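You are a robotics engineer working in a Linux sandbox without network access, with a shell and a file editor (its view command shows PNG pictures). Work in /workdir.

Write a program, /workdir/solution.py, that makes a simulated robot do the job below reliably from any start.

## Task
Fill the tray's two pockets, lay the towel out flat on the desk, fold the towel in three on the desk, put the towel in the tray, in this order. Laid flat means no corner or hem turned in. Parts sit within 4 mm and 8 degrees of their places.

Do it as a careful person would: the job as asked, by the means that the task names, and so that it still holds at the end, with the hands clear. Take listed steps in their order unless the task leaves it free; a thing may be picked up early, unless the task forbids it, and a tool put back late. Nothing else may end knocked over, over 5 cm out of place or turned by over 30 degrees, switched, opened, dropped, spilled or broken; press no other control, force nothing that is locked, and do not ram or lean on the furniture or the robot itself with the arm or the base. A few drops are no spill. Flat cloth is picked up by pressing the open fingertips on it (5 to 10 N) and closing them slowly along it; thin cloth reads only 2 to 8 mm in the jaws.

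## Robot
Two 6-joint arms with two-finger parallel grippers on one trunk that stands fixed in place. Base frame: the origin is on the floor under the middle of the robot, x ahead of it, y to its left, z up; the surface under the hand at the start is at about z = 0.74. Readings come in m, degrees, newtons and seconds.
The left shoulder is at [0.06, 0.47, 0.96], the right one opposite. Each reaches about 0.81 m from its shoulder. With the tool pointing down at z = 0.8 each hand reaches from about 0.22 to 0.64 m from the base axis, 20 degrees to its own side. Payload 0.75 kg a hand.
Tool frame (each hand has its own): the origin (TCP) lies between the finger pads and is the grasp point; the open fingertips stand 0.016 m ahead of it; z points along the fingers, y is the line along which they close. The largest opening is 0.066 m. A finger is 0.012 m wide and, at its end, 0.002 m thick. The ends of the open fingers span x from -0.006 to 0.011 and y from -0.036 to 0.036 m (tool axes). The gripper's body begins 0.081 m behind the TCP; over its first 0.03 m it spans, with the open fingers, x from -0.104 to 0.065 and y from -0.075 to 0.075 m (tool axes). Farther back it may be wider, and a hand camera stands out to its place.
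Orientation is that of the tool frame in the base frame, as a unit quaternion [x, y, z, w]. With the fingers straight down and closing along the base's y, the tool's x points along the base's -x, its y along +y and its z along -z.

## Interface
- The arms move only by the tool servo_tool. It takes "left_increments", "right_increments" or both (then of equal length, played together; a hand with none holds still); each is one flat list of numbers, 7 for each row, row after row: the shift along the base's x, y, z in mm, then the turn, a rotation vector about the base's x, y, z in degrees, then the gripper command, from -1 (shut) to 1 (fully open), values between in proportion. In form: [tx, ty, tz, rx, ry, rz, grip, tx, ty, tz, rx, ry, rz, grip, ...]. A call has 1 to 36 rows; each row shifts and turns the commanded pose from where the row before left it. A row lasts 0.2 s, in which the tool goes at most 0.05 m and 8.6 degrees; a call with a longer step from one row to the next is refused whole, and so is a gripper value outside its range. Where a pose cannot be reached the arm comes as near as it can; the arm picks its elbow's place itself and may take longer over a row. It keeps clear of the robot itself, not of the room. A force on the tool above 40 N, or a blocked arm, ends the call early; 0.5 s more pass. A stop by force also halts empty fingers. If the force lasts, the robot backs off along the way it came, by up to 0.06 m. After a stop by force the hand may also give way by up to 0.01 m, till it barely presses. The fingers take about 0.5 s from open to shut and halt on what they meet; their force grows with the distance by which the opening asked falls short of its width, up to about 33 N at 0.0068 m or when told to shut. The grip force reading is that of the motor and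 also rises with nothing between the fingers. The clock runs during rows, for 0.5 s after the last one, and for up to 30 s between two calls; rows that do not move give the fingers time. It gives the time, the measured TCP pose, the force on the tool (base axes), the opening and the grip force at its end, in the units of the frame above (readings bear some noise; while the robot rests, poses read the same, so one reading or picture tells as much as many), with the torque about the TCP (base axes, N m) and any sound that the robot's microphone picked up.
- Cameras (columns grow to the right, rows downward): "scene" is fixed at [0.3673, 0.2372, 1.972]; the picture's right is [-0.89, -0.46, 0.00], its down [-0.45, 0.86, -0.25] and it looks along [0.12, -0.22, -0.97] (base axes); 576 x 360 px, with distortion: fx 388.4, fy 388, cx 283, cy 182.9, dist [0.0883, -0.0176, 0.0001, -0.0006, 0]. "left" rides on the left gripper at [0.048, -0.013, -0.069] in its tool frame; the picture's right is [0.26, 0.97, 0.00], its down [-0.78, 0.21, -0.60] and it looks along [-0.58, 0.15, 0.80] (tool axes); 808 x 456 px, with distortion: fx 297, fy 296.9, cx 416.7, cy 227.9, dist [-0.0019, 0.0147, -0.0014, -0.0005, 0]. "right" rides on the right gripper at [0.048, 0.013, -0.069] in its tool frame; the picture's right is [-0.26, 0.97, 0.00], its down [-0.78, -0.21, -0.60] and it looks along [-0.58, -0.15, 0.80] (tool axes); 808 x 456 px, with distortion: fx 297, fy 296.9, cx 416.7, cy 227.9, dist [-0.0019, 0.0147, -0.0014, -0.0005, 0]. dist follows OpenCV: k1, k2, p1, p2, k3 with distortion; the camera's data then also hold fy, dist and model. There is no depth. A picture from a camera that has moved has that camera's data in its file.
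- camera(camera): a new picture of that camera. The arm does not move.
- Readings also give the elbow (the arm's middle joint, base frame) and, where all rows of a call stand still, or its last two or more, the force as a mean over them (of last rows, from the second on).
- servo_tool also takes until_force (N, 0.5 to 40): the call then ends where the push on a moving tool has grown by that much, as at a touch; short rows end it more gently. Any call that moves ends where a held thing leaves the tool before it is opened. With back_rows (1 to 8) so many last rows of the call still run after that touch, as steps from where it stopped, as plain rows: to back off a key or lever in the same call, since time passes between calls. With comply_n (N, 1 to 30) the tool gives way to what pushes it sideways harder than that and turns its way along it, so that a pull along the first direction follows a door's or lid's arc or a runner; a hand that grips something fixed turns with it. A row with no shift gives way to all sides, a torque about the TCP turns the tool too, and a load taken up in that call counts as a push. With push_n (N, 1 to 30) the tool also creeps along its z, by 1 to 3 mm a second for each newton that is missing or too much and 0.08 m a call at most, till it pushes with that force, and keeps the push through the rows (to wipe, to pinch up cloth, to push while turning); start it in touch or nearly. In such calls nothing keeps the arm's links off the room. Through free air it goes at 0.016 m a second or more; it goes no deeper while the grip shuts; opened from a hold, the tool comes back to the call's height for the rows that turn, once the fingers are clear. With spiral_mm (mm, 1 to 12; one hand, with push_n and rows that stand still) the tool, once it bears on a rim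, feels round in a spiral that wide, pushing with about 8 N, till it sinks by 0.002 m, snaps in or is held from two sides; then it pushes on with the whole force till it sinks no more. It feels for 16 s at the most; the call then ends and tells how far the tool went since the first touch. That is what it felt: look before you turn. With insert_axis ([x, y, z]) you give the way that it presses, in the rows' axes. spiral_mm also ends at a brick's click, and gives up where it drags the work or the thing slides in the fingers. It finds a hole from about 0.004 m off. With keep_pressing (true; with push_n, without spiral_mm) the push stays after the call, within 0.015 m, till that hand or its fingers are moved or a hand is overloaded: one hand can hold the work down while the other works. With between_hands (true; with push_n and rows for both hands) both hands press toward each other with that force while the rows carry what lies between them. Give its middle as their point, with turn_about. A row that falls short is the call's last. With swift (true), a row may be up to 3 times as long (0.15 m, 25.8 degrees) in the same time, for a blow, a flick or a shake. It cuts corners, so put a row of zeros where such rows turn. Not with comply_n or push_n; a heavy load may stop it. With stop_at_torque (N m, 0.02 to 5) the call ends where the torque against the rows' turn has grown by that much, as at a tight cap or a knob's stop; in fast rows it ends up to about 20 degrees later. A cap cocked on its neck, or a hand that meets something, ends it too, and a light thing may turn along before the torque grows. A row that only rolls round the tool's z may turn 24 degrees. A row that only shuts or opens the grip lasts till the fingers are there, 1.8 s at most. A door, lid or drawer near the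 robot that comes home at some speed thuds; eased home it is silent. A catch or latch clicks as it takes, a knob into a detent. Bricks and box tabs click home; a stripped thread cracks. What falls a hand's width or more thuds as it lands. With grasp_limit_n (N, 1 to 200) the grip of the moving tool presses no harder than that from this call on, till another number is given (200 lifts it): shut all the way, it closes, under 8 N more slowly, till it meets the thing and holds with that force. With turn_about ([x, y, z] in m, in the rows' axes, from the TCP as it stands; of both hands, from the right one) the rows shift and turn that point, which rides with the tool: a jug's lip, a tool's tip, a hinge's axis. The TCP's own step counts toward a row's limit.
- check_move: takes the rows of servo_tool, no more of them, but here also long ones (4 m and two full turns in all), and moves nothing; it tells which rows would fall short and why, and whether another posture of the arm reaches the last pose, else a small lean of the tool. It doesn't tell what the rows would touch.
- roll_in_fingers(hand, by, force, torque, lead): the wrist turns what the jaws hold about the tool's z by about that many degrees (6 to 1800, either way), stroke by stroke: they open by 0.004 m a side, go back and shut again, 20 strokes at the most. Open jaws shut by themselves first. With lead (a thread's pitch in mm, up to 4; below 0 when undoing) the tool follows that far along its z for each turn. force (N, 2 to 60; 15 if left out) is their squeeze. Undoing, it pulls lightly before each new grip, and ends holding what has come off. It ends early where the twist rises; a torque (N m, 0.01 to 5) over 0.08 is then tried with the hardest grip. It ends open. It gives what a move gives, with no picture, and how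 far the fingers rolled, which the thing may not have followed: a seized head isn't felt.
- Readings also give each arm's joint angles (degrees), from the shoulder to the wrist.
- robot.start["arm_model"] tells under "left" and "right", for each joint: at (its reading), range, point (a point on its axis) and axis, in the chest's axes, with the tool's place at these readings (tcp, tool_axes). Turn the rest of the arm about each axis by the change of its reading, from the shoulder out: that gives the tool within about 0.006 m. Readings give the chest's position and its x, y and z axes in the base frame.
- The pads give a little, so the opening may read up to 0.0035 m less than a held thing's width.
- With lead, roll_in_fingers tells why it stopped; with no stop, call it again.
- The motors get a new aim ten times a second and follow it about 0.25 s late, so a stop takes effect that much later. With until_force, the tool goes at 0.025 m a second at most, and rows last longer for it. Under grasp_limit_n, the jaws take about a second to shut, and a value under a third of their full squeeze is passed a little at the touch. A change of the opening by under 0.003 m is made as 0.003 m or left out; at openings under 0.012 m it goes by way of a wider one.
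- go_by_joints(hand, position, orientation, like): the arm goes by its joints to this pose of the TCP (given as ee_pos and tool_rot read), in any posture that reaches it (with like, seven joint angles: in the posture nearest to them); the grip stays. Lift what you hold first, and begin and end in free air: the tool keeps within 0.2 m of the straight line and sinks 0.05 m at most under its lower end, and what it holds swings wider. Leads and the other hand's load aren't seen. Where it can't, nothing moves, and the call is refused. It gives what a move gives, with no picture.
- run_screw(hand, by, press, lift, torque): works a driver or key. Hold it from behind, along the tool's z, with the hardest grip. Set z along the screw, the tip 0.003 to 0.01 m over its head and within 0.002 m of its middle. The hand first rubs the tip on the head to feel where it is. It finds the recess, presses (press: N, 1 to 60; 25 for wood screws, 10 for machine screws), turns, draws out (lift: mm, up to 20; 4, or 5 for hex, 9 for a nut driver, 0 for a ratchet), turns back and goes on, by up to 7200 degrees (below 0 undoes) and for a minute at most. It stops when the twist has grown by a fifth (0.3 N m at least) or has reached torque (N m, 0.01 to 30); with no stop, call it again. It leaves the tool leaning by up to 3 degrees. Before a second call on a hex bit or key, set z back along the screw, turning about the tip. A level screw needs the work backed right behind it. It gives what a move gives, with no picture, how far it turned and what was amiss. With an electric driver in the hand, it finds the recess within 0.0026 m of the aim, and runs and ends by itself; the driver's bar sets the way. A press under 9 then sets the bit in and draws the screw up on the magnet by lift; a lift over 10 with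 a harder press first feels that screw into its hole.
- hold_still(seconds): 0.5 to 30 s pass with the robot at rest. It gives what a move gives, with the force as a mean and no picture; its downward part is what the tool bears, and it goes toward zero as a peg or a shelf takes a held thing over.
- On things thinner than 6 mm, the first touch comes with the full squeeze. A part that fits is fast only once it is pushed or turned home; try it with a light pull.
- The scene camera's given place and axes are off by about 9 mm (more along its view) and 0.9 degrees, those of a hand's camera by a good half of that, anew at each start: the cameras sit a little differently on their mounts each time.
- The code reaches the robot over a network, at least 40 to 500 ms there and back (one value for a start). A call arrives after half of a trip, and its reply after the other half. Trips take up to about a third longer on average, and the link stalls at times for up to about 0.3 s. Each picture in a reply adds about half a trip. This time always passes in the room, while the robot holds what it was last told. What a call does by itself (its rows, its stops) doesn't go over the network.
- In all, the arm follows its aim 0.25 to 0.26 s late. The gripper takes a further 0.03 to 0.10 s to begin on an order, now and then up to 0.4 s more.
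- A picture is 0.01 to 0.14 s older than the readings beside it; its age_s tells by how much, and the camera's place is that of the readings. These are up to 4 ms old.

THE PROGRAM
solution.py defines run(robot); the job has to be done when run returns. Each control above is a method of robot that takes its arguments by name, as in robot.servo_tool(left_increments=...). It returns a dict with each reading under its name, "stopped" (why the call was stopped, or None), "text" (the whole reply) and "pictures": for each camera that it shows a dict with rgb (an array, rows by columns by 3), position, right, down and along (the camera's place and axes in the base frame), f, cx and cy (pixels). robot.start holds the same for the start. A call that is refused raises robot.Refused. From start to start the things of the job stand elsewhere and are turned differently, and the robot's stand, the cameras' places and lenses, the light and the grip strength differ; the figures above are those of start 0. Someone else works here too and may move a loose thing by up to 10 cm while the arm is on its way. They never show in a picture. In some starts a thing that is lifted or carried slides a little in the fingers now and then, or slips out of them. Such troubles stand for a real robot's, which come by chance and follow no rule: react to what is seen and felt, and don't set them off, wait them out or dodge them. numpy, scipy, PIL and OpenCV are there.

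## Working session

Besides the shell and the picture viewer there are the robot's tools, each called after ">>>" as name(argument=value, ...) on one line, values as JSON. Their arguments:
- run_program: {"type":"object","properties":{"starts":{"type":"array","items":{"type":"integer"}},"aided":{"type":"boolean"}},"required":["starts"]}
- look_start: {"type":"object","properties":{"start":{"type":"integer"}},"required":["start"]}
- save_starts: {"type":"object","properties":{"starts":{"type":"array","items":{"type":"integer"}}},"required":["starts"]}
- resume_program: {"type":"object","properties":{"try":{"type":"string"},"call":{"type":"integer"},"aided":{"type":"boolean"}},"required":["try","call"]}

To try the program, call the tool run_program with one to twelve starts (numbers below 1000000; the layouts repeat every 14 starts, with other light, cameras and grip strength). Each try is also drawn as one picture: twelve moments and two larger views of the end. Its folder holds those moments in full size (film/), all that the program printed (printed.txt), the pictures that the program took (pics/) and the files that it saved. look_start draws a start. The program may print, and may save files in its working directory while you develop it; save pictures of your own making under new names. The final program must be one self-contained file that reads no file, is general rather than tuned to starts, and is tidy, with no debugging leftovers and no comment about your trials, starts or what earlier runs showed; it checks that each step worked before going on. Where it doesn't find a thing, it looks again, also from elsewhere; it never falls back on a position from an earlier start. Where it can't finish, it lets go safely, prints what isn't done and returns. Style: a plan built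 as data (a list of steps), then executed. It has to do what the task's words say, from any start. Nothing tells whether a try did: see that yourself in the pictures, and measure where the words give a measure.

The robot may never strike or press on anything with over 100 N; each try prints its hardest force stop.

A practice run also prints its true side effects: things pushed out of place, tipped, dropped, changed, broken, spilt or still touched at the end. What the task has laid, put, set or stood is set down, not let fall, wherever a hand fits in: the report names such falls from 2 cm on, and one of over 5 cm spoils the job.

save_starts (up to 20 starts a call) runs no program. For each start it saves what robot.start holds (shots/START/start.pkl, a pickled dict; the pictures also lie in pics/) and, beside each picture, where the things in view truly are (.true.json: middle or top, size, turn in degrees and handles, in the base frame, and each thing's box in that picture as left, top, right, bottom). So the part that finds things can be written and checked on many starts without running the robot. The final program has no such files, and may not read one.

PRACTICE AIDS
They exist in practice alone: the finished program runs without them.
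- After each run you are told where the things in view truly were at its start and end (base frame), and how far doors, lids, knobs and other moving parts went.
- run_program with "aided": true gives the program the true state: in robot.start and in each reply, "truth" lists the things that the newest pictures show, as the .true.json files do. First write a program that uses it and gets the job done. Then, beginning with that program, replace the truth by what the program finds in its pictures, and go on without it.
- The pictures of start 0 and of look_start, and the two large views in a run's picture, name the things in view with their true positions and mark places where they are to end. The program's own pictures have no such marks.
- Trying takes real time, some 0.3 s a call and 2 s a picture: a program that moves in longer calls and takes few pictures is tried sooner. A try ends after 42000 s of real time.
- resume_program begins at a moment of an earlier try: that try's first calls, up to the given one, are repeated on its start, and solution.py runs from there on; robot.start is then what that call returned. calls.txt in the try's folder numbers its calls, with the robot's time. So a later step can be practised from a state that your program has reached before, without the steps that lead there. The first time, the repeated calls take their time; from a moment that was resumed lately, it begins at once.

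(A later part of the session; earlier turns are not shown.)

View /workdir/dev/m_scene_a.png

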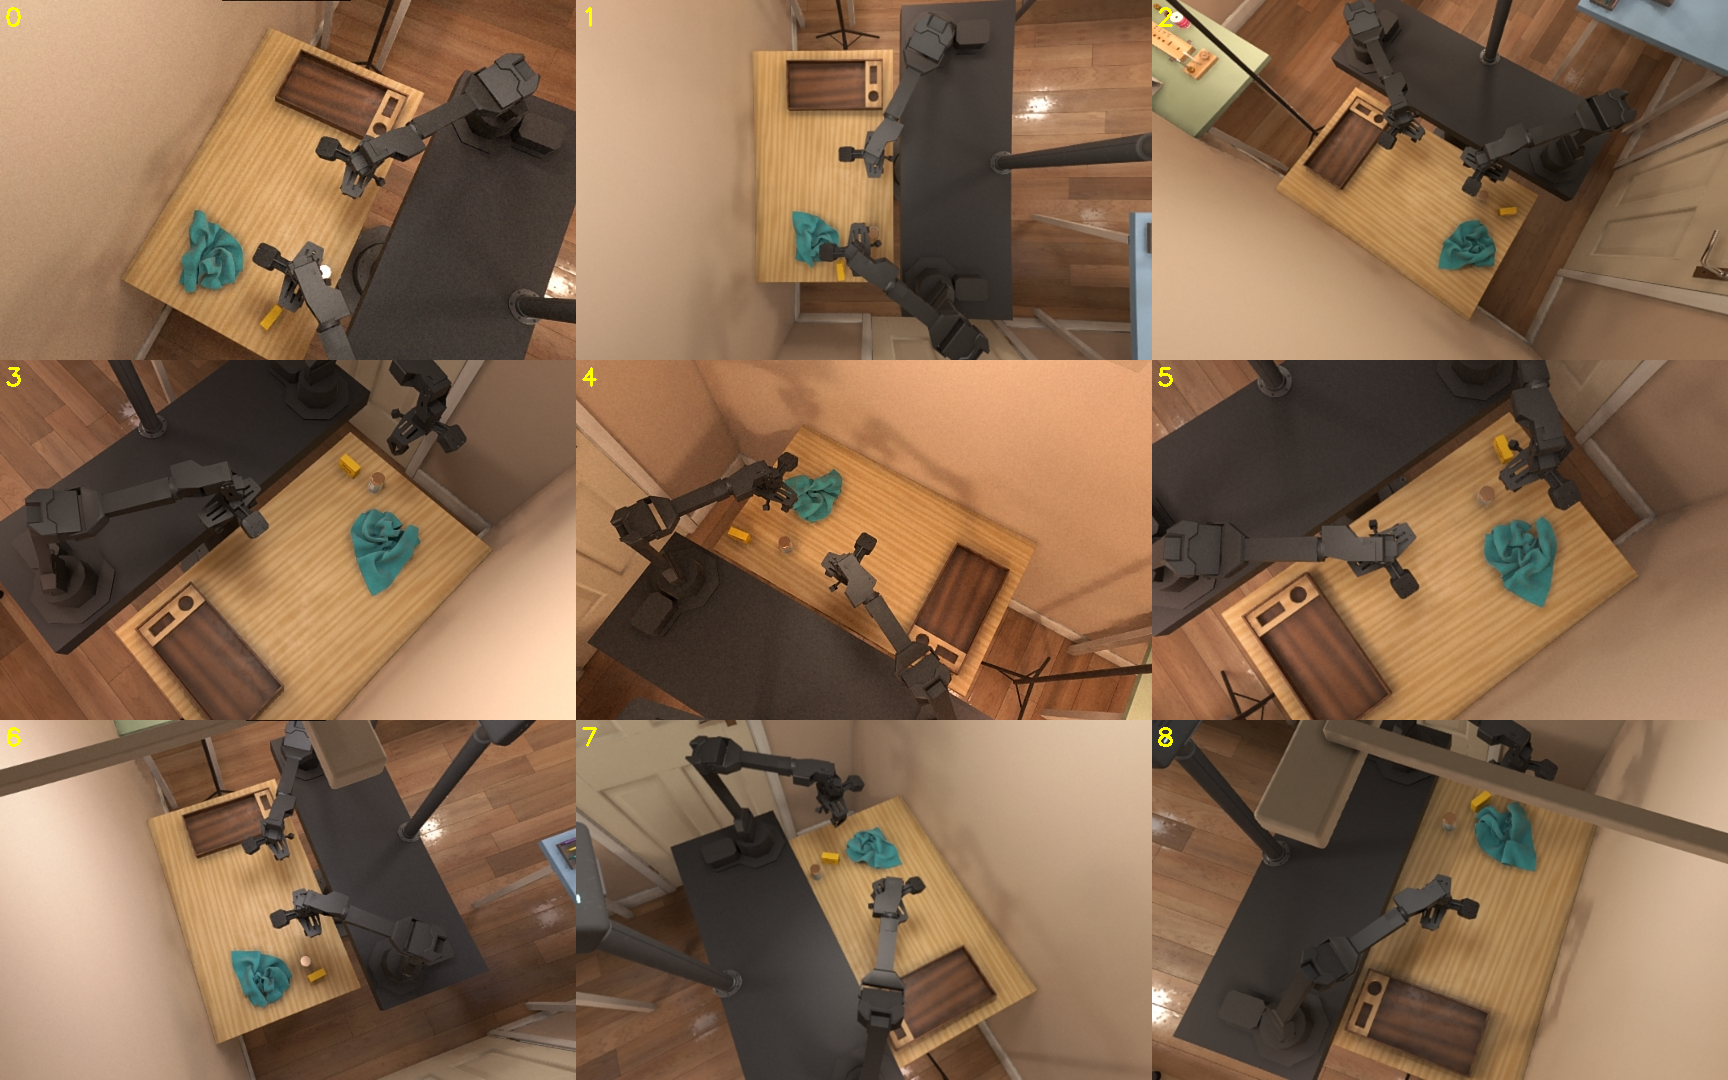

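View /workdir/dev/m_scene_b.png

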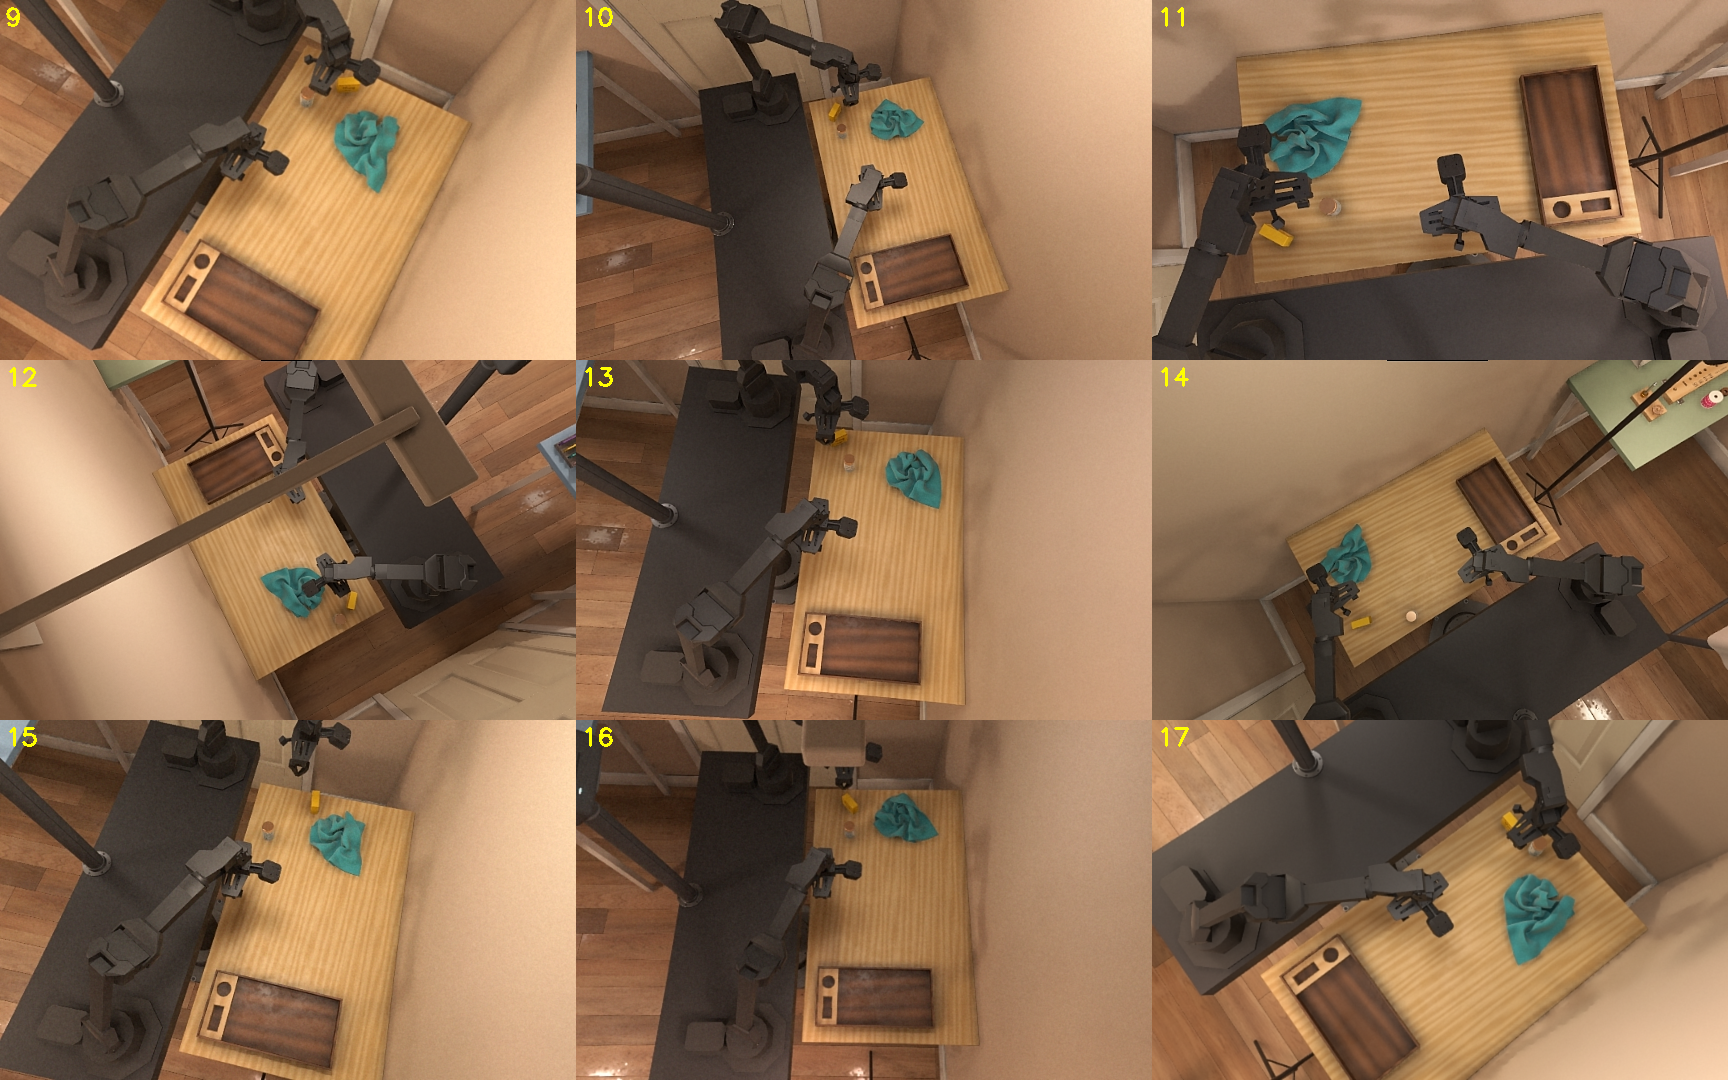

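View /workdir/dev/m_left_a.png

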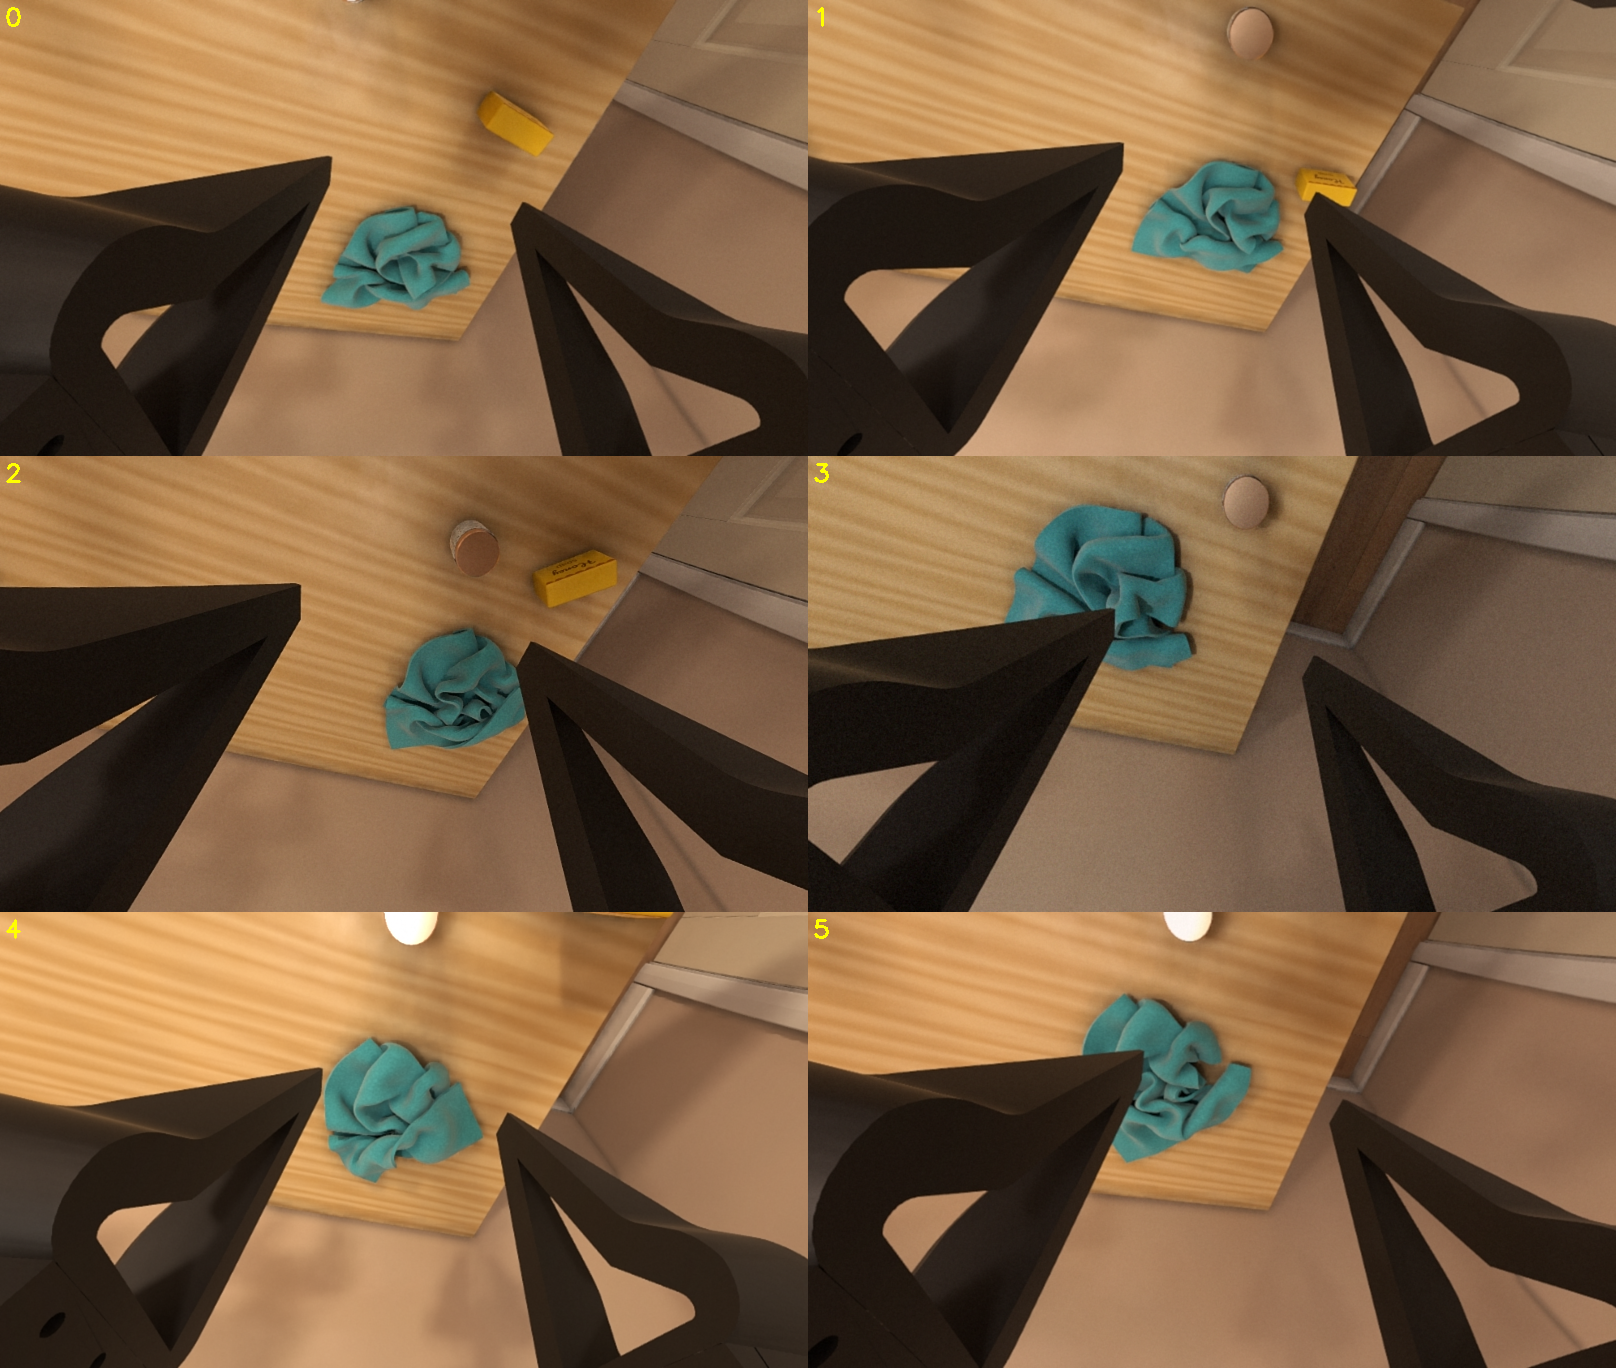

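```bash
cd /workdir
cat > solution.py <<'E'
import time, json, os
def run(robot):
    print([k for k in dir(robot) if not k.startswith('_')])
    print(robot.start.keys())
    print(json.dumps(robot.start.get('truth'))[:2500])
    r=robot.servo_tool(left_increments=[0,0,0,0,0,0,1]*3)
    print(r.keys()); print(r['text']); print(r['pictures'].keys())
    for i in range(3):
        r=robot.servo_tool(left_increments=[0,0,0,0,0,0,1])
        print(r['time'],r['left_ee_pos'],r['left_tool_rot'],r['right_ee_pos'])
    for d in ([20,0,0],[0,20,0],[0,0,20],[-20,0,0],[0,-20,0],[0,0,-20]):
        r=robot.servo_tool(left_increments=(d+[0,0,0,1])*3,right_increments=(d+[0,0,0,1])*3)
        print(d,r['time'],r['left_ee_pos'],r['left_tool_rot'],r['right_ee_pos'],r['left_ft_force'],r['right_ft_force'])
    r=robot.check_move(left_increments=[400,0,0,0,0,0,1, 0,-500,0,0,0,0,1])
    print(r)
    r=robot.camera(camera='left')
    print(r.keys(), r['text'])
    print(json.dumps(r.get('truth'))[:2500])
    r=robot.hold_still(seconds=1)
    print(r.keys(), r['text'])
    r=robot.go_by_joints(hand='left',position=[0.35,0.4,1.1],orientation=[0,1,0,0])
    print(r.keys(), r['text'])
E
```

```text
(no output)
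```

>>> run_program(starts=[0], aided=true)

```text
start 0: the program ran to its end; ended at 13 s after 14 calls; force stops 0; side effects: none; picture: runs/002_start0/film.png
truly, at the start (base frame, m): bath salts jar middle [0.303, 0.163, 0.773], turned 178.0 degrees; wrapped soap middle [0.385, 0.344, 0.765], turned -104.0 degrees; towel middle [0.63, 0.278, 0.761], its own corners [[0.619, 0.344, 0.743], [0.543, 0.234, 0.743], [0.751, 0.171, 0.743], [0.646, 0.396, 0.76]], 29% lying open; desk top [0.549, -0.04, 0.74], turned -90.0 degrees; tray top [0.528, -0.385, 0.745], turned -90.0 degrees; gift tray middle [0.495, -0.385, 0.757], turned -90.0 degrees
truly, at the end (base frame, m): bath salts jar middle [0.303, 0.163, 0.773], turned 178.0 degrees; wrapped soap middle [0.385, 0.344, 0.765], turned -104.0 degrees; towel middle [0.63, 0.278, 0.761], its own corners [[0.619, 0.344, 0.743], [0.543, 0.234, 0.743], [0.751, 0.171, 0.743], [0.646, 0.396, 0.76]], 29% lying open; desk top [0.549, -0.04, 0.74], turned -90.0 degrees; tray top [0.528, -0.385, 0.745], turned -90.0 degrees; gift tray middle [0.495, -0.385, 0.757], turned -90.0 degrees
": "gift tray", "centre": [0.495, -0.385, 0.757], "size": [0.2, 0.4, 0.034], "yaw": -90.0, "tilt": 0, "foot_top_z": [0.74, 0.774]}]
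dict_keys(['stopped', 'text', 'time', 'left_ee_pos', 'left_tool_rot', 'left_ft_force', 'left_mean force', 'left_wrist_torque', 'left_gripper_width', 'left_gripper_force', 'left_joint angles', 'left_elbow', 'right_ee_pos', 'right_tool_rot', 'right_ft_force', 'right_mean force', 'right_wrist_torque', 'right_gripper_width', 'right_gripper_force', 'right_joint angles', 'right_elbow', 'chest position', 'chest axes', 'truth', 'pictures']) time: 11.7
left_ee_pos: [0.3583, 0.198, 0.9718]
left_tool_rot: [0.002, 1.0, 0.004, -0.003]
left_ft_force: [1.6, 0.6, 1.4]
left_mean force: [0.98, 0.07, 2.61]
left_wrist_torque: [0.01, 0.06, -0.04]
left_gripper_width: 0.066
left_gripper_force: 0.1
left_joint angles: [42.4, 10.7, 0.0, 93.2, -0.1, 76.7, 42.2]
left_elbow: [0.145, 0.393, 1.2439]
right_ee_pos: [0.3397, -0.1041, 0.9561]
right_tool_rot: [-0.004, 1.0, -0.005, -0.003]
right_ft_force: [0.0, 0.9, 1.4]
right_mean force: [0.31, 1.48, 1.94]
right_wrist_torque: [-0.06, 0.05, -0.07]
right_gripper_width: 0.066
right_gripper_force: 0.1
right_joint angles: [52.7, 22.2, 0.0, 79.2, -0.1, 79.2, 52.3]
right_elbow: [0.162, -0.3361, 1.2149]
chest position: [-0.0001, -0.0001, 0.9599]
chest axes: [[1.0, 0.0, 0.0], [0.0, 1.0, 0.0], [0.0, 0.0, 1.0]]
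dict_keys(['stopped', 'text', 'time', 'left_ee_pos', 'left_tool_rot', 'left_ft_force', 'left_wrist_torque', 'left_gripper_width', 'left_gripper_force', 'left_joint angles', 'left_elbow', 'right_ee_pos', 'right_tool_rot', 'right_ft_force', 'right_wrist_torque', 'right_gripper_width', 'right_gripper_force', 'right_joint angles', 'right_elbow', 'chest position', 'chest axes', 'truth', 'pictures']) time: 13.0
left_ee_pos: [0.3525, 0.398, 1.0933]
left_tool_rot: [0.001, 1.0, 0.003, -0.008]
left_ft_force: [5.3, -3.2, 2.7]
left_wrist_torque: [0.0, -0.1, 0.07]
left_gripper_width: 0.066
left_gripper_force: 0.0
left_joint angles: [13.9, -10.1, 0.0, 94.8, -0.1, 96.3, 13.8]
left_elbow: [0.0659, 0.4689, 1.2658]
right_ee_pos: [0.3397, -0.1042, 0.9558]
right_tool_rot: [-0.004, 1.0, -0.005, -0.003]
right_ft_force: [-0.4, 1.2, 1.5]
right_wrist_torque: [-0.03, 0.01, -0.05]
right_gripper_width: 0.066
right_gripper_force: 0.1
right_joint angles: [52.7, 22.3, 0.0, 79.2, -0.1, 79.2, 52.3]
right_elbow: [0.162, -0.3361, 1.2149]
chest position: [-0.0001, -0.0001, 0.9599]
chest axes: [[1.0, 0.0001, 0.0], [-0.0001, 1.0, 0.0], [0.0, 0.0, 1.0]]
```

```bash
cd /workdir; ls -R runs/002_start0 | head -40; cat runs/002_start0/calls.txt | cut -c1-200; head -c 7000 runs/002_start0/printed.txt
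```

```text
runs/002_start0:
calls.txt
film
film.png
pics
printed.txt
solution.py

runs/002_start0/film:
00_0s.png
01_0s.png
02_6s.png
03_6s.png
04_6s.png
05_6s.png
06_12s.png
07_12s.png
08_12s.png
09_12s.png
10_13s.png
11_13s.png

runs/002_start0/pics:
000_left.json
000_left.png
000_right.json
000_right.png
000_scene.json
000_scene.png
013_left.json
013_left.png
1 1.2 s servo_tool
2 1.9 s servo_tool
3 2.7 s servo_tool
4 3.5 s servo_tool
5 4.6 s servo_tool
6 5.7 s servo_tool
7 6.5 s servo_tool
8 7.6 s servo_tool
9 8.8 s servo_tool
10 9.9 s servo_tool
11 10.0 s check_move
12 10.1 s camera
13 11.7 s hold_still
14 13.0 s go_by_joints
['Refused', 'start']
dict_keys(['stopped', 'text', 'time', 'left_ee_pos', 'left_tool_rot', 'left_ft_force', 'left_wrist_torque', 'left_gripper_width', 'left_gripper_force', 'left_joint angles', 'left_elbow', 'right_ee_pos', 'right_tool_rot', 'right_ft_force', 'right_wrist_torque', 'right_gripper_width', 'right_gripper_force', 'right_joint angles', 'right_elbow', 'chest position', 'chest axes', 'truth', 'pictures', 'arm_model'])
[{"name": "bath salts jar", "centre": [0.303, 0.163, 0.773], "size": [0.042, 0.042, 0.067], "yaw": 178.0, "tilt": 0, "foot_top_z": [0.74, 0.807]}, {"name": "wrapped soap", "centre": [0.385, 0.344, 0.765], "size": [0.07, 0.028, 0.05], "yaw": -104.0, "tilt": 0, "foot_top_z": [0.74, 0.79]}, {"name": "towel", "centre": [0.63, 0.278, 0.761], "corners": [[0.574, 0.199, 0.76], [0.751, 0.171, 0.743], [0.679, 0.382, 0.743], [0.529, 0.306, 0.758]], "top_z": 0.815, "own_corners": [[0.619, 0.344, 0.743], [0.543, 0.234, 0.743], [0.751, 0.171, 0.743], [0.646, 0.396, 0.76]], "lies_open": 0.29}, {"name": "desk", "top": [0.549, -0.04, 0.74], "size": [0.98, 0.588], "yaw": -90.0}, {"name": "tray", "top": [0.528, -0.385, 0.745], "size": [0.188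, 0.322], "yaw": -90.0}, {"name": "gift tray", "centre": [0.495, -0.385, 0.757], "size": [0.2, 0.4, 0.034], "yaw": -90.0, "tilt": 0, "foot_top_z": [0.74, 0.774]}]
dict_keys(['stopped', 'text', 'time', 'left_ee_pos', 'left_tool_rot', 'left_ft_force', 'left_mean force', 'left_wrist_torque', 'left_gripper_width', 'left_gripper_force', 'left_joint angles', 'left_elbow', 'right_ee_pos', 'right_tool_rot', 'right_ft_force', 'right_mean force', 'right_wrist_torque', 'right_gripper_width', 'right_gripper_force', 'right_joint angles', 'right_elbow', "left joints allow a turn about the tool's z of", 'chest position', 'chest axes', 'truth', 'pictures'])
time: 1.2
left_ee_pos: [0.3565, 0.2175, 1.0068]
left_tool_rot: [0.002, 1.0, 0.008, -0.008]
left_ft_force: [-1.9, 1.8, -0.5]
left_mean force: [-1.62, 1.62, -1.34]
left_wrist_torque: [-0.08, -0.01, -0.01]
left_gripper_width: 0.066
left_gripper_force: 0.1
left_joint angles: [40.4, 7.3, 0.0, 91.0, 0.0, 83.0, 40.2]
left_elbow: [0.134, 0.407, 1.2502]
right_ee_pos: [0.3437, -0.0789, 1.01]
right_tool_rot: [-0.003, 1.0, -0.01, -0.005]
right_ft_force: [2.9, 3.2, 2.3]
right_mean force: [1.86, 2.1, 1.09]
right_wrist_torque: [-0.03, 0.07, -0.03]
right_gripper_width: 0.066
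right_gripper_force: 0.1
right_joint angles: [54.1, 26.6, 0.0, 61.8, -0.1, 92.8, 53.7]
right_elbow: [0.1699, -0.3178, 1.2019]
left joints allow a turn about the tool's z of: [210.0, -130.0]
chest position: [-0.0001, -0.0001, 0.9599]
chest axes: [[1.0, 0.0, 0.0], [0.0, 1.0, 0.0], [0.0, 0.0, 1.0]]
dict_keys([])
1.9 [0.3566, 0.2175, 1.0069] [0.002, 1.0, 0.008, -0.008] [0.3437, -0.079, 1.0099]
2.7 [0.3566, 0.2175, 1.0069] [0.002, 1.0, 0.007, -0.008] [0.3437, -0.079, 1.0099]
3.5 [0.3566, 0.2174, 1.007] [0.002, 1.0, 0.007, -0.008] [0.3437, -0.079, 1.0099]
[20, 0, 0] 4.6 [0.4139, 0.2169, 1.0057] [0.001, 1.0, 0.007, -0.009] [0.4013, -0.0796, 1.0099] [-7.0, 4.7, -2.0] [-8.2, -9.5, -4.6]
[0, 20, 0] 5.7 [0.4177, 0.2546, 1.0016] [0.0, 1.0, 0.009, -0.013] [0.4026, -0.0439, 1.01] [7.6, -5.3, 0.8] [-3.1, -5.1, -0.8]
[0, 0, 20] 6.5 [0.416, 0.2558, 1.0168] [0.002, 1.0, 0.011, -0.018] [0.4026, -0.0441, 1.0108] [-0.3, 0.3, -4.0] [-3.6, -4.0, -0.6]
[-20, 0, 0] 7.6 [0.3602, 0.2568, 1.0242] [0.003, 1.0, 0.009, -0.011] [0.3433, -0.0434, 1.0037] [6.5, -3.5, 1.9] [8.1, 11.8, 2.5]
[0, -20, 0] 8.8 [0.3568, 0.2008, 1.0264] [0.003, 1.0, 0.008, -0.008] [0.3418, -0.1018, 1.0072] [-5.1, 4.7, -2.9] [5.7, 8.0, 1.3]
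[0, 0, -20] 9.9 [0.3585, 0.198, 0.9724] [0.002, 1.0, 0.004, -0.003] [0.3398, -0.1042, 0.9565] [0.8, 0.7, 2.2] [1.7, 1.4, 2.2]
{'stopped': None, 'text': 'left hand would fall short: row 1, 2 (row 1: the arm is stretched; short by 0.203 m and 0.0 degrees; no clear posture reaches the last pose from here)', 'left hand would fall short': 'row 1, 2 (row 1: the arm is stretched; short by 0.203 m and 0.0 degrees; no clear posture reaches the last pose from here)', 'truth': [{'name': 'bath salts jar', 'centre': [0.303, 0.163, 0.773], 'size': [0.042, 0.042, 0.067], 'yaw': 178.0, 'tilt': 0, 'foot_top_z': [0.74, 0.807]}, {'name': 'wrapped soap', 'centre': [0.385, 0.344, 0.765], 'size': [0.07, 0.028, 0.05], 'yaw': -104.0, 'tilt': 0, 'foot_top_z': [0.74, 0.79]}, {'name': 'towel', 'centre': [0.63, 0.278, 0.761], 'corners': [[0.574, 0.199, 0.76], [0.751, 0.171, 0.743], [0.679, 0.382, 0.743], [0.529, 0.306, 0.758]], 'top_z': 0.815, 'own_corners': [[0.619, 0.344, 0.743], [0.543, 0.234, 0.743], [0.751, 0.171, 0.743], [0.646, 0.396, 0.76]], 'lies_open': 0.29}, {'name': 'desk', 'top': [0.549, -0.04, 0.74], 'size': [0.98, 0.588], 'yaw': -90.0}, {'name': 'tray', 'top': [0.528, -0.385, 0.745], 'size': [0.188, 0.322], 'yaw': -90.0}, {'name': 'gift tray', 'centre': [0.495, -0.385, 0.757], 'size': [0.2, 0.4, 0.034], 'yaw': -90.0, 'tilt': 0, 'foot_top_z': [0.74, 0.774]}], 'pictures': {}}
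dict_keys(['stopped', 'text', 'taken', 'truth', 'pictures']) taken
[{"name": "bath salts jar", "centre": [0.303, 0.163, 0.773], "size": [0.042, 0.042, 0.067], "yaw": 178.0, "tilt": 0, "foot_top_z": [0.74, 0.807]}, {"name": "wrapped soap", "centre": [0.385, 0.344, 0.765], "size": [0.07, 0.028, 0.05], "yaw": -104.0, "tilt": 0, "foot_top_z": [0.74, 0.79]}, {"name": "towel", "centre": [0.63, 0.278, 0.761], "corners": [[0.574, 0.199, 0.76], [0.751, 0.171, 0.743], [0.679, 0.382, 0.743], [0.529, 0.306, 0.758]], "top_z": 0.815, "own_corners": [[0.619, 0.344, 0.743], [0.543, 0.234, 0.743], [0.751, 0.171, 0.743], [0.646, 0.396, 0.76]], "lies_open": 0.29}, {"name": "desk", "top": [0.549, -0.04, 0.74], "size": [0.98, 0.588], "yaw": -90.0}, {"name": "tray", "top": [0.528, -0.385, 0.745], "size": [0.188, 0.322], "yaw": -90.0}, {"name": "gift tray", "centre": [0.495, -0.385, 0.757], "size": [0.2, 0.4, 0.034], "yaw": -90.0, "tilt": 0, "foot_top_z": [0.74, 0.774]}]
dict_keys(['stopped', 'text', 'time', 'left_ee_pos', 'left_tool_rot', 'left_ft_force', 'left_mean force', 'left_wrist_torque', 'left_gripper_width', 'left_gripper_force', 'left_joint angles', 'left_elbow', 'right_ee_pos', 'right_tool_rot', 'right_ft_force', 'right_mean force', 'right_wrist_torque', 'right_gripper_width', 'right_gripper_force', 'right_joint angles', 'right_elbow', 'chest position', 'chest axes', 'truth', 'pictures']) time: 11.7
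left_ee_pos: [0.3583, 0.198, 0.9718]
left_tool_rot: [0.002, 1.0, 0.004, -0.003]
left_ft_force: [1.6, 0.6, 1.4]
left_mean force: [0.98, 0.07, 2.61]
left_wrist_torque: [0.01, 0.06, -0.04]
left_gripper_width: 0.066
left_gripper_force: 0.1
left_joint angles: [42.4, 10.7, 0.0, 93.2, -0.1, 76.7, 42.2]
left_elbow: [0.145, 0.393, 1.2439]
right_ee_pos: [0.3397, -0.1041, 0.9561]
right_tool_rot: [-0.004, 1.0, -0.005, -0.003]
right_ft_force: [0.0, 0.9, 1.4]
right_mean force: [0.31, 1.48, 1.94]
right_wrist_torque: [-0.06, 0.05, -0.07]
right_gripper_width: 0.066
right_gripper_force: 0.1
right_joint angles: [52.7, 22.2, 0.0, 79.2,
```

```bash
cd /workdir; pip list 2>/dev/null | head -40; which gcc g++ cc clang; python3 -c "
import pickle, numpy as np
from scipy.spatial.transform import Rotation as Rot
np.set_printoptions(precision=4,suppress=True,linewidth=150)
for s in range(0,20,3):
    d=pickle.load(open(f'shots/{s}/start.pkl','rb'))
    for h in ('left','right'):
        m=d['arm_model'][h]
        P=np.array(m['point']);A=np.array(m['axis']);q=np.array(m['at'])
        tcp=np.array(m['tcp']);Rt=np.array(m['tool_axes'])
        # bring to zero
        R=np.eye(3);t=np.zeros(3)
        P0=[];A0=[]
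        for i in range(7):
            P0.append(R@P[i]+t);A0.append(R@A[i])
            if i==2: continue
            Ri=Rot.from_rotvec(-np.radians(q[i])*A[i]/np.linalg.norm(A[i])).as_matrix()
            t=R@(P[i]-Ri@P[i])+t;R=R@Ri
        if s==0: print(np.array(P0),np.array(A0),R@tcp+t,R@Rt.T,sep='\n')
        print(s,h,d[h+'_ee_pos'],d[h+'_tool_rot'],R@tcp+t,d['chest position'])
    for c,p in d['pictures'].items(): print('    ',c,p['rgb'].shape,p['f'],p['cx'],p['cy'],p['dist'],p['position'])
"

```

```text
[[ 0.06    0.47   -0.048 ]
 [ 0.06    0.47   -0.    ]
 [ 0.06    0.47   -0.    ]
 [ 0.1196  0.47    0.3   ]
 [ 0.1195  0.47    0.5   ]
 [ 0.1195  0.47    0.6001]
 [ 0.1196  0.47    0.7048]]
[[ 0.      0.     -1.    ]
 [-0.      1.      0.    ]
 [ 0.      0.      0.    ]
 [-0.      1.      0.    ]
 [ 0.     -0.0001 -1.    ]
 [-0.      1.     -0.    ]
 [ 0.     -0.0001 -1.    ]]
[0.1195 0.4701 0.7998]
[[ 1.      0.0007 -0.0008]
 [-0.0007  1.      0.0001]
 [ 0.0008 -0.0001  1.    ]]
0 left [0.357, 0.217, 1.0068] [0.002, 1.0, 0.007, -0.007] [0.1195 0.4701 0.7998] [-0.0001, -0.0001, 0.9599]
[[ 0.06   -0.47   -0.0481]
 [ 0.06   -0.47    0.    ]
 [ 0.06   -0.47    0.    ]
 [ 0.1196 -0.47    0.3   ]
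 [ 0.1196 -0.47    0.4999]
 [ 0.1196 -0.47    0.6   ]
 [ 0.1196 -0.47    0.7047]]
[[ 0.      0.      1.    ]
 [ 0.      1.      0.    ]
 [ 0.      0.      0.    ]
 [ 0.      1.      0.    ]
 [ 0.     -0.      1.    ]
 [ 0.0001  1.      0.    ]
 [ 0.0001 -0.0001  1.    ]]
[ 0.1196 -0.4701  0.7998]
[[ 1.     -0.0007 -0.0007]
 [ 0.0008  1.     -0.0001]
 [ 0.0006  0.0001  1.    ]]
0 right [0.3432, -0.079, 1.01] [-0.004, 1.0, -0.009, -0.007] [ 0.1196 -0.4701  0.7998] [-0.0001, -0.0001, 0.9599]
     scene (360, 576, 3) 388.4 283.0 182.9 [ 0.0883 -0.0176  0.0001 -0.0006  0.    ] [0.3673 0.2372 1.972 ]
     right (456, 808, 3) 297.0 416.7 227.9 [-0.0019  0.0147 -0.0014 -0.0005  0.    ] [ 0.2968 -0.065   1.0798]
     left (456, 808, 3) 297.0 416.7 227.9 [-0.0019  0.0147 -0.0014 -0.0005  0.    ] [0.3104 0.2029 1.0775]
3 left [0.4369, 0.3875, 1.043] [0.001, 1.0, 0.002, -0.01] [0.1194 0.47   0.7997] [0.0001, 0.0, 0.9601]
3 right [0.2808, -0.0637, 1.0301] [-0.003, 1.0, -0.011, -0.006] [ 0.1195 -0.4699  0.7998] [0.0001, 0.0, 0.9601]
     scene (360, 576, 3) 405.9 283.0 182.9 [ 0.0883 -0.0176  0.0001 -0.0006  0.    ] [ 0.6576 -0.2467  1.9326]
     right (456, 808, 3) 297.0 416.7 227.9 [-0.0019  0.0147 -0.0014 -0.0005  0.    ] [ 0.2338 -0.0498  1.0998]
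     left (456, 808, 3) 297.0 416.7 227.9 [-0.0019  0.0147 -0.0014 -0.0005  0.    ] [0.3908 0.3748 1.114 ]
6 left [0.3459, 0.2355, 1.0672] [0.003, 1.0, 0.006, -0.009] [0.1194 0.47   0.7997] [0.0001, 0.0001, 0.96]
6 right [0.3472, -0.0584, 1.0068] [-0.003, 1.0, -0.009, -0.006] [ 0.1194 -0.47    0.7997] [0.0001, 0.0001, 0.96]
     scene (360, 576, 3) 373.7 283.0 182.9 [ 0.0883 -0.0176  0.0001 -0.0006  0.    ] [0.5093 0.4528 2.2636]
     right (456, 808, 3) 297.0 416.7 227.9 [-0.0019  0.0147 -0.0014 -0.0005  0.    ] [ 0.3    -0.0443  1.0766]
     left (456, 808, 3) 297.0 416.7 227.9 [-0.0019  0.0147 -0.0014 -0.0005  0.    ] [0.2995 0.2222 1.1378]
9 left [0.3759, 0.2587, 1.0242] [0.002, 1.0, 0.006, -0.008] [0.1194 0.47   0.7996] [-0.0, -0.0001, 0.96]
9 right [0.2864, -0.0164, 0.9603] [-0.004, 1.0, -0.009, -0.005] [ 0.1193 -0.4699  0.7997] [-0.0, -0.0001, 0.96]
     scene (360, 576, 3) 412.6 283.0 182.9 [ 0.0883 -0.0176  0.0001 -0.0006  0.    ] [ 0.5399 -0.2537  1.9539]
     right (456, 808, 3) 297.0 416.7 227.9 [-0.0019  0.0147 -0.0014 -0.0005  0.    ] [ 0.2398 -0.0021  1.03  ]
     left (456, 808, 3) 297.0 416.7 227.9 [-0.0019  0.0147 -0.0014 -0.0005  0.    ] [0.3292 0.245  1.0953]
12 left [0.3725, 0.2889, 1.003] [0.001, 1.0, 0.004, -0.01] [0.1195 0.4701 0.7997] [-0.0002, 0.0, 0.96]
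12 right [0.347, -0.0582, 0.9863] [-0.003, 1.0, -0.01, -0.007] [ 0.1194 -0.47    0.7997] [-0.0002, 0.0, 0.96]
     scene (360, 576, 3) 370.3 283.0 182.9 [ 0.0883 -0.0176  0.0001 -0.0006  0.    ] [0.5684 0.3043 2.3013]
     right (456, 808, 3) 297.0 416.7 227.9 [-0.0019  0.0147 -0.0014 -0.0005  0.    ] [ 0.3005 -0.0446  1.0561]
     left (456, 808, 3) 297.0 416.7 227.9 [-0.0019  0.0147 -0.0014 -0.0005  0.    ] [0.326  0.2752 1.0739]
15 left [0.3776, 0.3334, 1.0853] [0.001, 1.0, 0.004, -0.01] [0.1195 0.47   0.7997] [0.0001, -0.0, 0.96]
15 right [0.2865, -0.0211, 0.9895] [-0.003, 1.0, -0.011, -0.005] [ 0.1194 -0.47    0.7997] [0.0001, -0.0, 0.96]
     scene (360, 576, 3) 363.0 283.0 182.9 [ 0.0883 -0.0176  0.0001 -0.0006  0.    ] [ 0.4832 -0.3882  1.921 ]
     right (456, 808, 3) 297.0 416.7 227.9 [-0.0019  0.0147 -0.0014 -0.0005  0.    ] [ 0.2397 -0.0074  1.0593]
     left (456, 808, 3) 297.0 416.7 227.9 [-0.0019  0.0147 -0.0014 -0.0005  0.    ] [0.3307 0.3202 1.1562]
18 left [0.4119, 0.3689, 1.0129] [0.001, 1.0, 0.003, -0.01] [0.1194 0.47   0.7998] [-0.0001, -0.0001, 0.9599]
18 right [0.3498, -0.0238, 0.9593] [-0.003, 1.0, -0.01, -0.008] [ 0.1195 -0.47    0.7997] [-0.0001, -0.0001, 0.9599]
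     scene (360, 576, 3) 376.9 283.0 182.9 [ 0.0883 -0.0176  0.0001 -0.0006  0.    ] [ 0.2149 -0.3843  2.2612]
     right (456, 808, 3) 297.0 416.7 227.9 [-0.0019  0.0147 -0.0014 -0.0005  0.    ] [ 0.3028 -0.0106  1.0291]
     left (456, 808, 3) 297.0 416.7 227.9 [-0.0019  0.0147 -0.0014 -0.0005  0.    ] [0.3651 0.356  1.0839]which: no gcc in (/usr/local/sbin:/usr/local/bin:/usr/sbin:/usr/bin:/sbin:/bin)
which: no g++ in (/usr/local/sbin:/usr/local/bin:/usr/sbin:/usr/bin:/sbin:/bin)
which: no cc in (/usr/local/sbin:/usr/local/bin:/usr/sbin:/usr/bin:/sbin:/bin)
which: no clang in (/usr/local/sbin:/usr/local/bin:/usr/sbin:/usr/bin:/sbin:/bin)
```

```bash
cd /workdir; cat > dev/lib0.py <<'E'
import numpy as np, cv2, json, pickle
from scipy.spatial.transform import Rotation as Rot
np.set_printoptions(precision=4, suppress=True, linewidth=170)
HANDS = ('left', 'right')
SIGN = {'left': -1.0, 'right': 1.0}
SH = {'left': np.array([0.06, 0.47, 0.96]), 'right': np.array([0.06, -0.47, 0.96])}
L1, L2, L3 = float(np.hypot(0.0596, 0.3)), 0.3, 0.1997
A1 = float(np.arctan2(0.0596, 0.3))
def Rx(a): return Rot.from_rotvec([a, 0, 0]).as_matrix()
def Ry(a): return Rot.from_rotvec([0, a, 0]).as_matrix()
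def Rz(a): return Rot.from_rotvec([0, 0, a]).as_matrix()
rad, deg = np.radians, np.degrees
def unit(v):
    v = np.asarray(v, float); return v / np.linalg.norm(v)
def fk(h, q):
    s = SIGN[h]; q = rad(np.asarray(q, float))
    if len(q) == 7: q = q[[0, 1, 3, 4, 5, 6]]
    R = Rz(s*q[0]) @ Ry(q[1]); e = SH[h] + R @ [0.0596, 0, 0.3]
    R = R @ Ry(q[2]); w = e + R @ [0, 0, L2]
    R = R @ Rz(s*q[3]) @ Ry(q[4]) @ Rz(s*q[5])
    return w + R[:, 2]*L3, R
def ik(h, p, R):
    s = SIGN[h]; w = np.asarray(p) - L3*R[:, 2] - SH[h]
    d = np.linalg.norm(w)
    if d > 0.598: return None
    az = np.arctan2(w[1], w[0]); r = np.hypot(w[0], w[1])
    bend = np.arccos(np.clip((d*d - L1*L1 - L2*L2)/(2*L1*L2), -1, 1))
    up = np.arctan2(r, w[2]) - np.arctan2(L2*np.sin(bend), L1 + L2*np.cos(bend))
    q2, q3 = up - A1, bend + A1
    M = (Rz(az) @ Ry(q2 + q3)).T @ R
    q5 = np.arccos(np.clip(M[2, 2], -1, 1)); q4 = np.arctan2(M[1, 2], M[0, 2]); q6 = np.arctan2(M[2, 1], -M[2, 0])
    return deg([s*az, q2, q3, s*q4, q5, s*q6])
DOWN = np.diag([-1.0, 1, -1])
def down(yaw=0.0, tilt=0.0, toward=None):
    R = Rz(rad(yaw)) @ DOWN
    if tilt:
        a = rad(yaw if toward is None else toward)
        R = Rot.from_rotvec(rad(tilt)*np.array([np.sin(a), -np.cos(a), 0])).as_matrix() @ R
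    return R
def azim(h, p): return deg(np.arctan2(p[1]-SH[h][1], p[0]-SH[h][0]))
def need_tilt(h, p, lim=0.57):
    for t in range(0, 90, 1):
        R = down(0, t, azim(h, p))
        if np.linalg.norm(np.asarray(p) - L3*R[:, 2] - SH[h]) < lim: return t
    return 90
class Cam:
    def __init__(s, d):
        s.rgb = d['rgb']; s.p = np.array(d['position'], float)
        R = np.stack([d['right'], d['down'], d['along']], 1); s.R = Rot.from_matrix(R).as_matrix()
        s.K = np.array([[d['f'], 0, d['cx']], [0, d.get('fy', d['f']), d['cy']], [0, 0, 1.0]]); s.dist = np.array(d.get('dist', [0]*5), float)
    def proj(s, P):
        P = (np.asarray(P, float).reshape(-1, 3) - s.p) @ s.R
        return cv2.projectPoints(P, np.zeros(3), np.zeros(3), s.K, s.dist)[0].reshape(-1, 2)
    def rays(s, uv):
        n = cv2.undistortPoints(np.asarray(uv, float).reshape(-1, 1, 2), s.K, s.dist).reshape(-1, 2)
        return np.c_[n, np.ones(len(n))] @ s.R.T
    def hit(s, uv, z):
        d = s.rays(uv); return s.p + d*((z - s.p[2])/d[:, 2])[:, None]
class Rig:
    def __init__(s, robot):
        s.robot = robot; s.r = robot.start; s.cmd = {}; s.grip = {}
        for h in HANDS:
            s.cmd[h] = s.pose(h); s.grip[h] = 1.0 if s.r[h+'_gripper_width'] > 0.02 else -1.0
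        s.n = 0
    def pose(s, h):
        q = s.r[h+'_tool_rot']
        return np.array(s.r[h+'_ee_pos']), Rot.from_quat(q).as_matrix()
    def rows(s, h, way, n):
        p, R = s.cmd[h]; g = s.grip[h]; out = []
        for (p1, R1, g1), k in zip(way, n):
            p1 = p if p1 is None else np.asarray(p1, float); R1 = R if R1 is None else R1; g1 = g if g1 is None else g1
            rv = deg(Rot.from_matrix(R1 @ R.T).as_rotvec())/k
            for i in range(k): out.append([*((p1-p)*1000/k), *rv, g + (g1-g)*(i+1)/k])
            p, R, g = p1, R1, g1
        return out, (p, R), g
    def count(s, h, way, step, turn):
        p, R = s.cmd[h]; n = []
        for p1, R1, g1 in way:
            p1 = p if p1 is None else np.asarray(p1, float); R1 = R if R1 is None else R1
            n.append(int(max(1, np.ceil(np.linalg.norm(p1-p)/step - 1e-6), np.ceil(deg(Rot.from_matrix(R1 @ R.T).magnitude())/turn))))
            p, R = p1, R1
        return n
    def go(s, step=0.04, turn=8.0, n=None, **kw):
        ways = {h: kw.pop(h) for h in HANDS if h in kw}
        ways = {h: [tuple(x) + (None,)*(3-len(x)) for x in (w if isinstance(w, list) else [w])] for h, w in ways.items()}
        cnt = np.max([s.count(h, w, step, turn) for h, w in ways.items()], 0)
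        if n is not None: cnt = np.maximum(cnt, n)
        rows = {}
        for h, w in ways.items():
            rows[h], s.cmd[h], s.grip[h] = s.rows(h, w, cnt)
        tot = int(sum(cnt))
        for i in range(0, tot, 36):
            s.r = s.robot.servo_tool(**{h+'_increments': [float(x) for row in rows[h][i:i+36] for x in row] for h in ways}, **kw)
            if s.r['stopped']:
                print('  stopped:', s.r['stopped'])
                for h in ways: s.cmd[h] = s.pose(h)
                break
        for h in ways:
            p, R = s.pose(h)
            if np.linalg.norm(p - s.cmd[h][0]) > 0.02:
                print('  short', h, p, s.cmd[h][0]); s.cmd[h] = (p, R)
        return s.r
    def look(s, c):
        r = s.robot.camera(camera=c); s.truth = r.get('truth'); return Cam(r['pictures'][c])
    def say(s, tag, h):
        r = s.r; print(tag, 't', r['time'], h, r[h+'_ee_pos'], 'cmd', s.cmd[h][0], 'F', r[h+'_ft_force'], 'w', r[h+'_gripper_width'], r[h+'_gripper_force'], 'q', r[h+'_joint angles'])
def thing(truth, name):
    for t in truth:
        if t['name'] == name: return t
E
cat > dev/e1.py <<'E'
def towel(g, tag):
    g.look('scene'); t = thing(g.truth, 'towel'); print(tag, {k: v for k, v in t.items() if k not in ('name','box')}); return t
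def run(robot):
    g = Rig(robot); h = 'left'
    for i in range(6):
        g.go(left=(g.cmd[h][0] + [0, 0.002, 0],)); g.say('small', h)
    t = towel(g, 'start')
    c = np.array(t['own_corners'][2]); m = np.array(t['centre']); d = unit((m - c)*[1, 1, 0])
    p = c + 0.03*d; p[2] = 0.76
    tilt = need_tilt(h, p); print('tilt', tilt)
    R = down(azim(h, p), tilt)
    g.go(right=([0.3, -0.3, 1.0], down(0)))
    g.go(left=(p + [0, 0, 0.12], R)); g.say('above', h); g.look('left')
    g.go(left=(p + [0, 0, 0.03], R)); g.say('above', h); g.look('left')
    for i in range(10):
        g.go(left=(g.cmd[h][0] - [0, 0, 0.006],)); g.say('down', h)
        if g.cmd[h][0][2] < g.pose(h)[0][2] - 0.012: break
    g.look('left')
    g.go(left=(None, None, -1), n=[10]); g.say('shut', h); g.look('left')
    g.go(left=(p + [0, 0, 0.1],)); g.say('lift', h); g.look('left'); towel(g, 'lift')
    p2 = np.array([0.5, 0.15, 1.1])
    g.go(left=(p2, down(azim(h, p2), 40))); g.say('lift', h); towel(g, 'lift')
    p2 = np.array([0.5, 0.15, 1.38])
    g.go(left=(p2, down(azim(h, p2), 75))); g.say('lift', h); towel(g, 'lift')
    g.look('left')
    g.go(right=([0.35, -0.2, 1.1], down(65, 50)))
    g.look('right'); towel(g, 'end')
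E
cat dev/lib0.py dev/e1.py > solution.py; python3 -c "
import sys; sys.path.insert(0,'dev')
from lib0 import *
d=pickle.load(open('shots/0/start.pkl','rb'))
for h in HANDS:
    p,R=fk(h,d[h+'_joint angles']); print(p,d[h+'_ee_pos'],ik(h,p,R),d[h+'_joint angles'])
print(down(0,30))
"
```

```text
[0.3572 0.2171 1.007 ] [0.357, 0.217, 1.0068] [40.4  7.3 91.   0.  82.8 40.2] [40.4, 7.3, 0.0, 91.0, 0.0, 82.8, 40.2]
[ 0.3432 -0.0788  1.0103] [0.3432, -0.079, 1.01] [54.1 26.6 61.8 -0.  92.9 53.7] [54.1, 26.6, 0.0, 61.8, 0.0, 92.9, 53.7]
[[-0.866  0.     0.5  ]
 [ 0.     1.     0.   ]
 [-0.5    0.    -0.866]]
```

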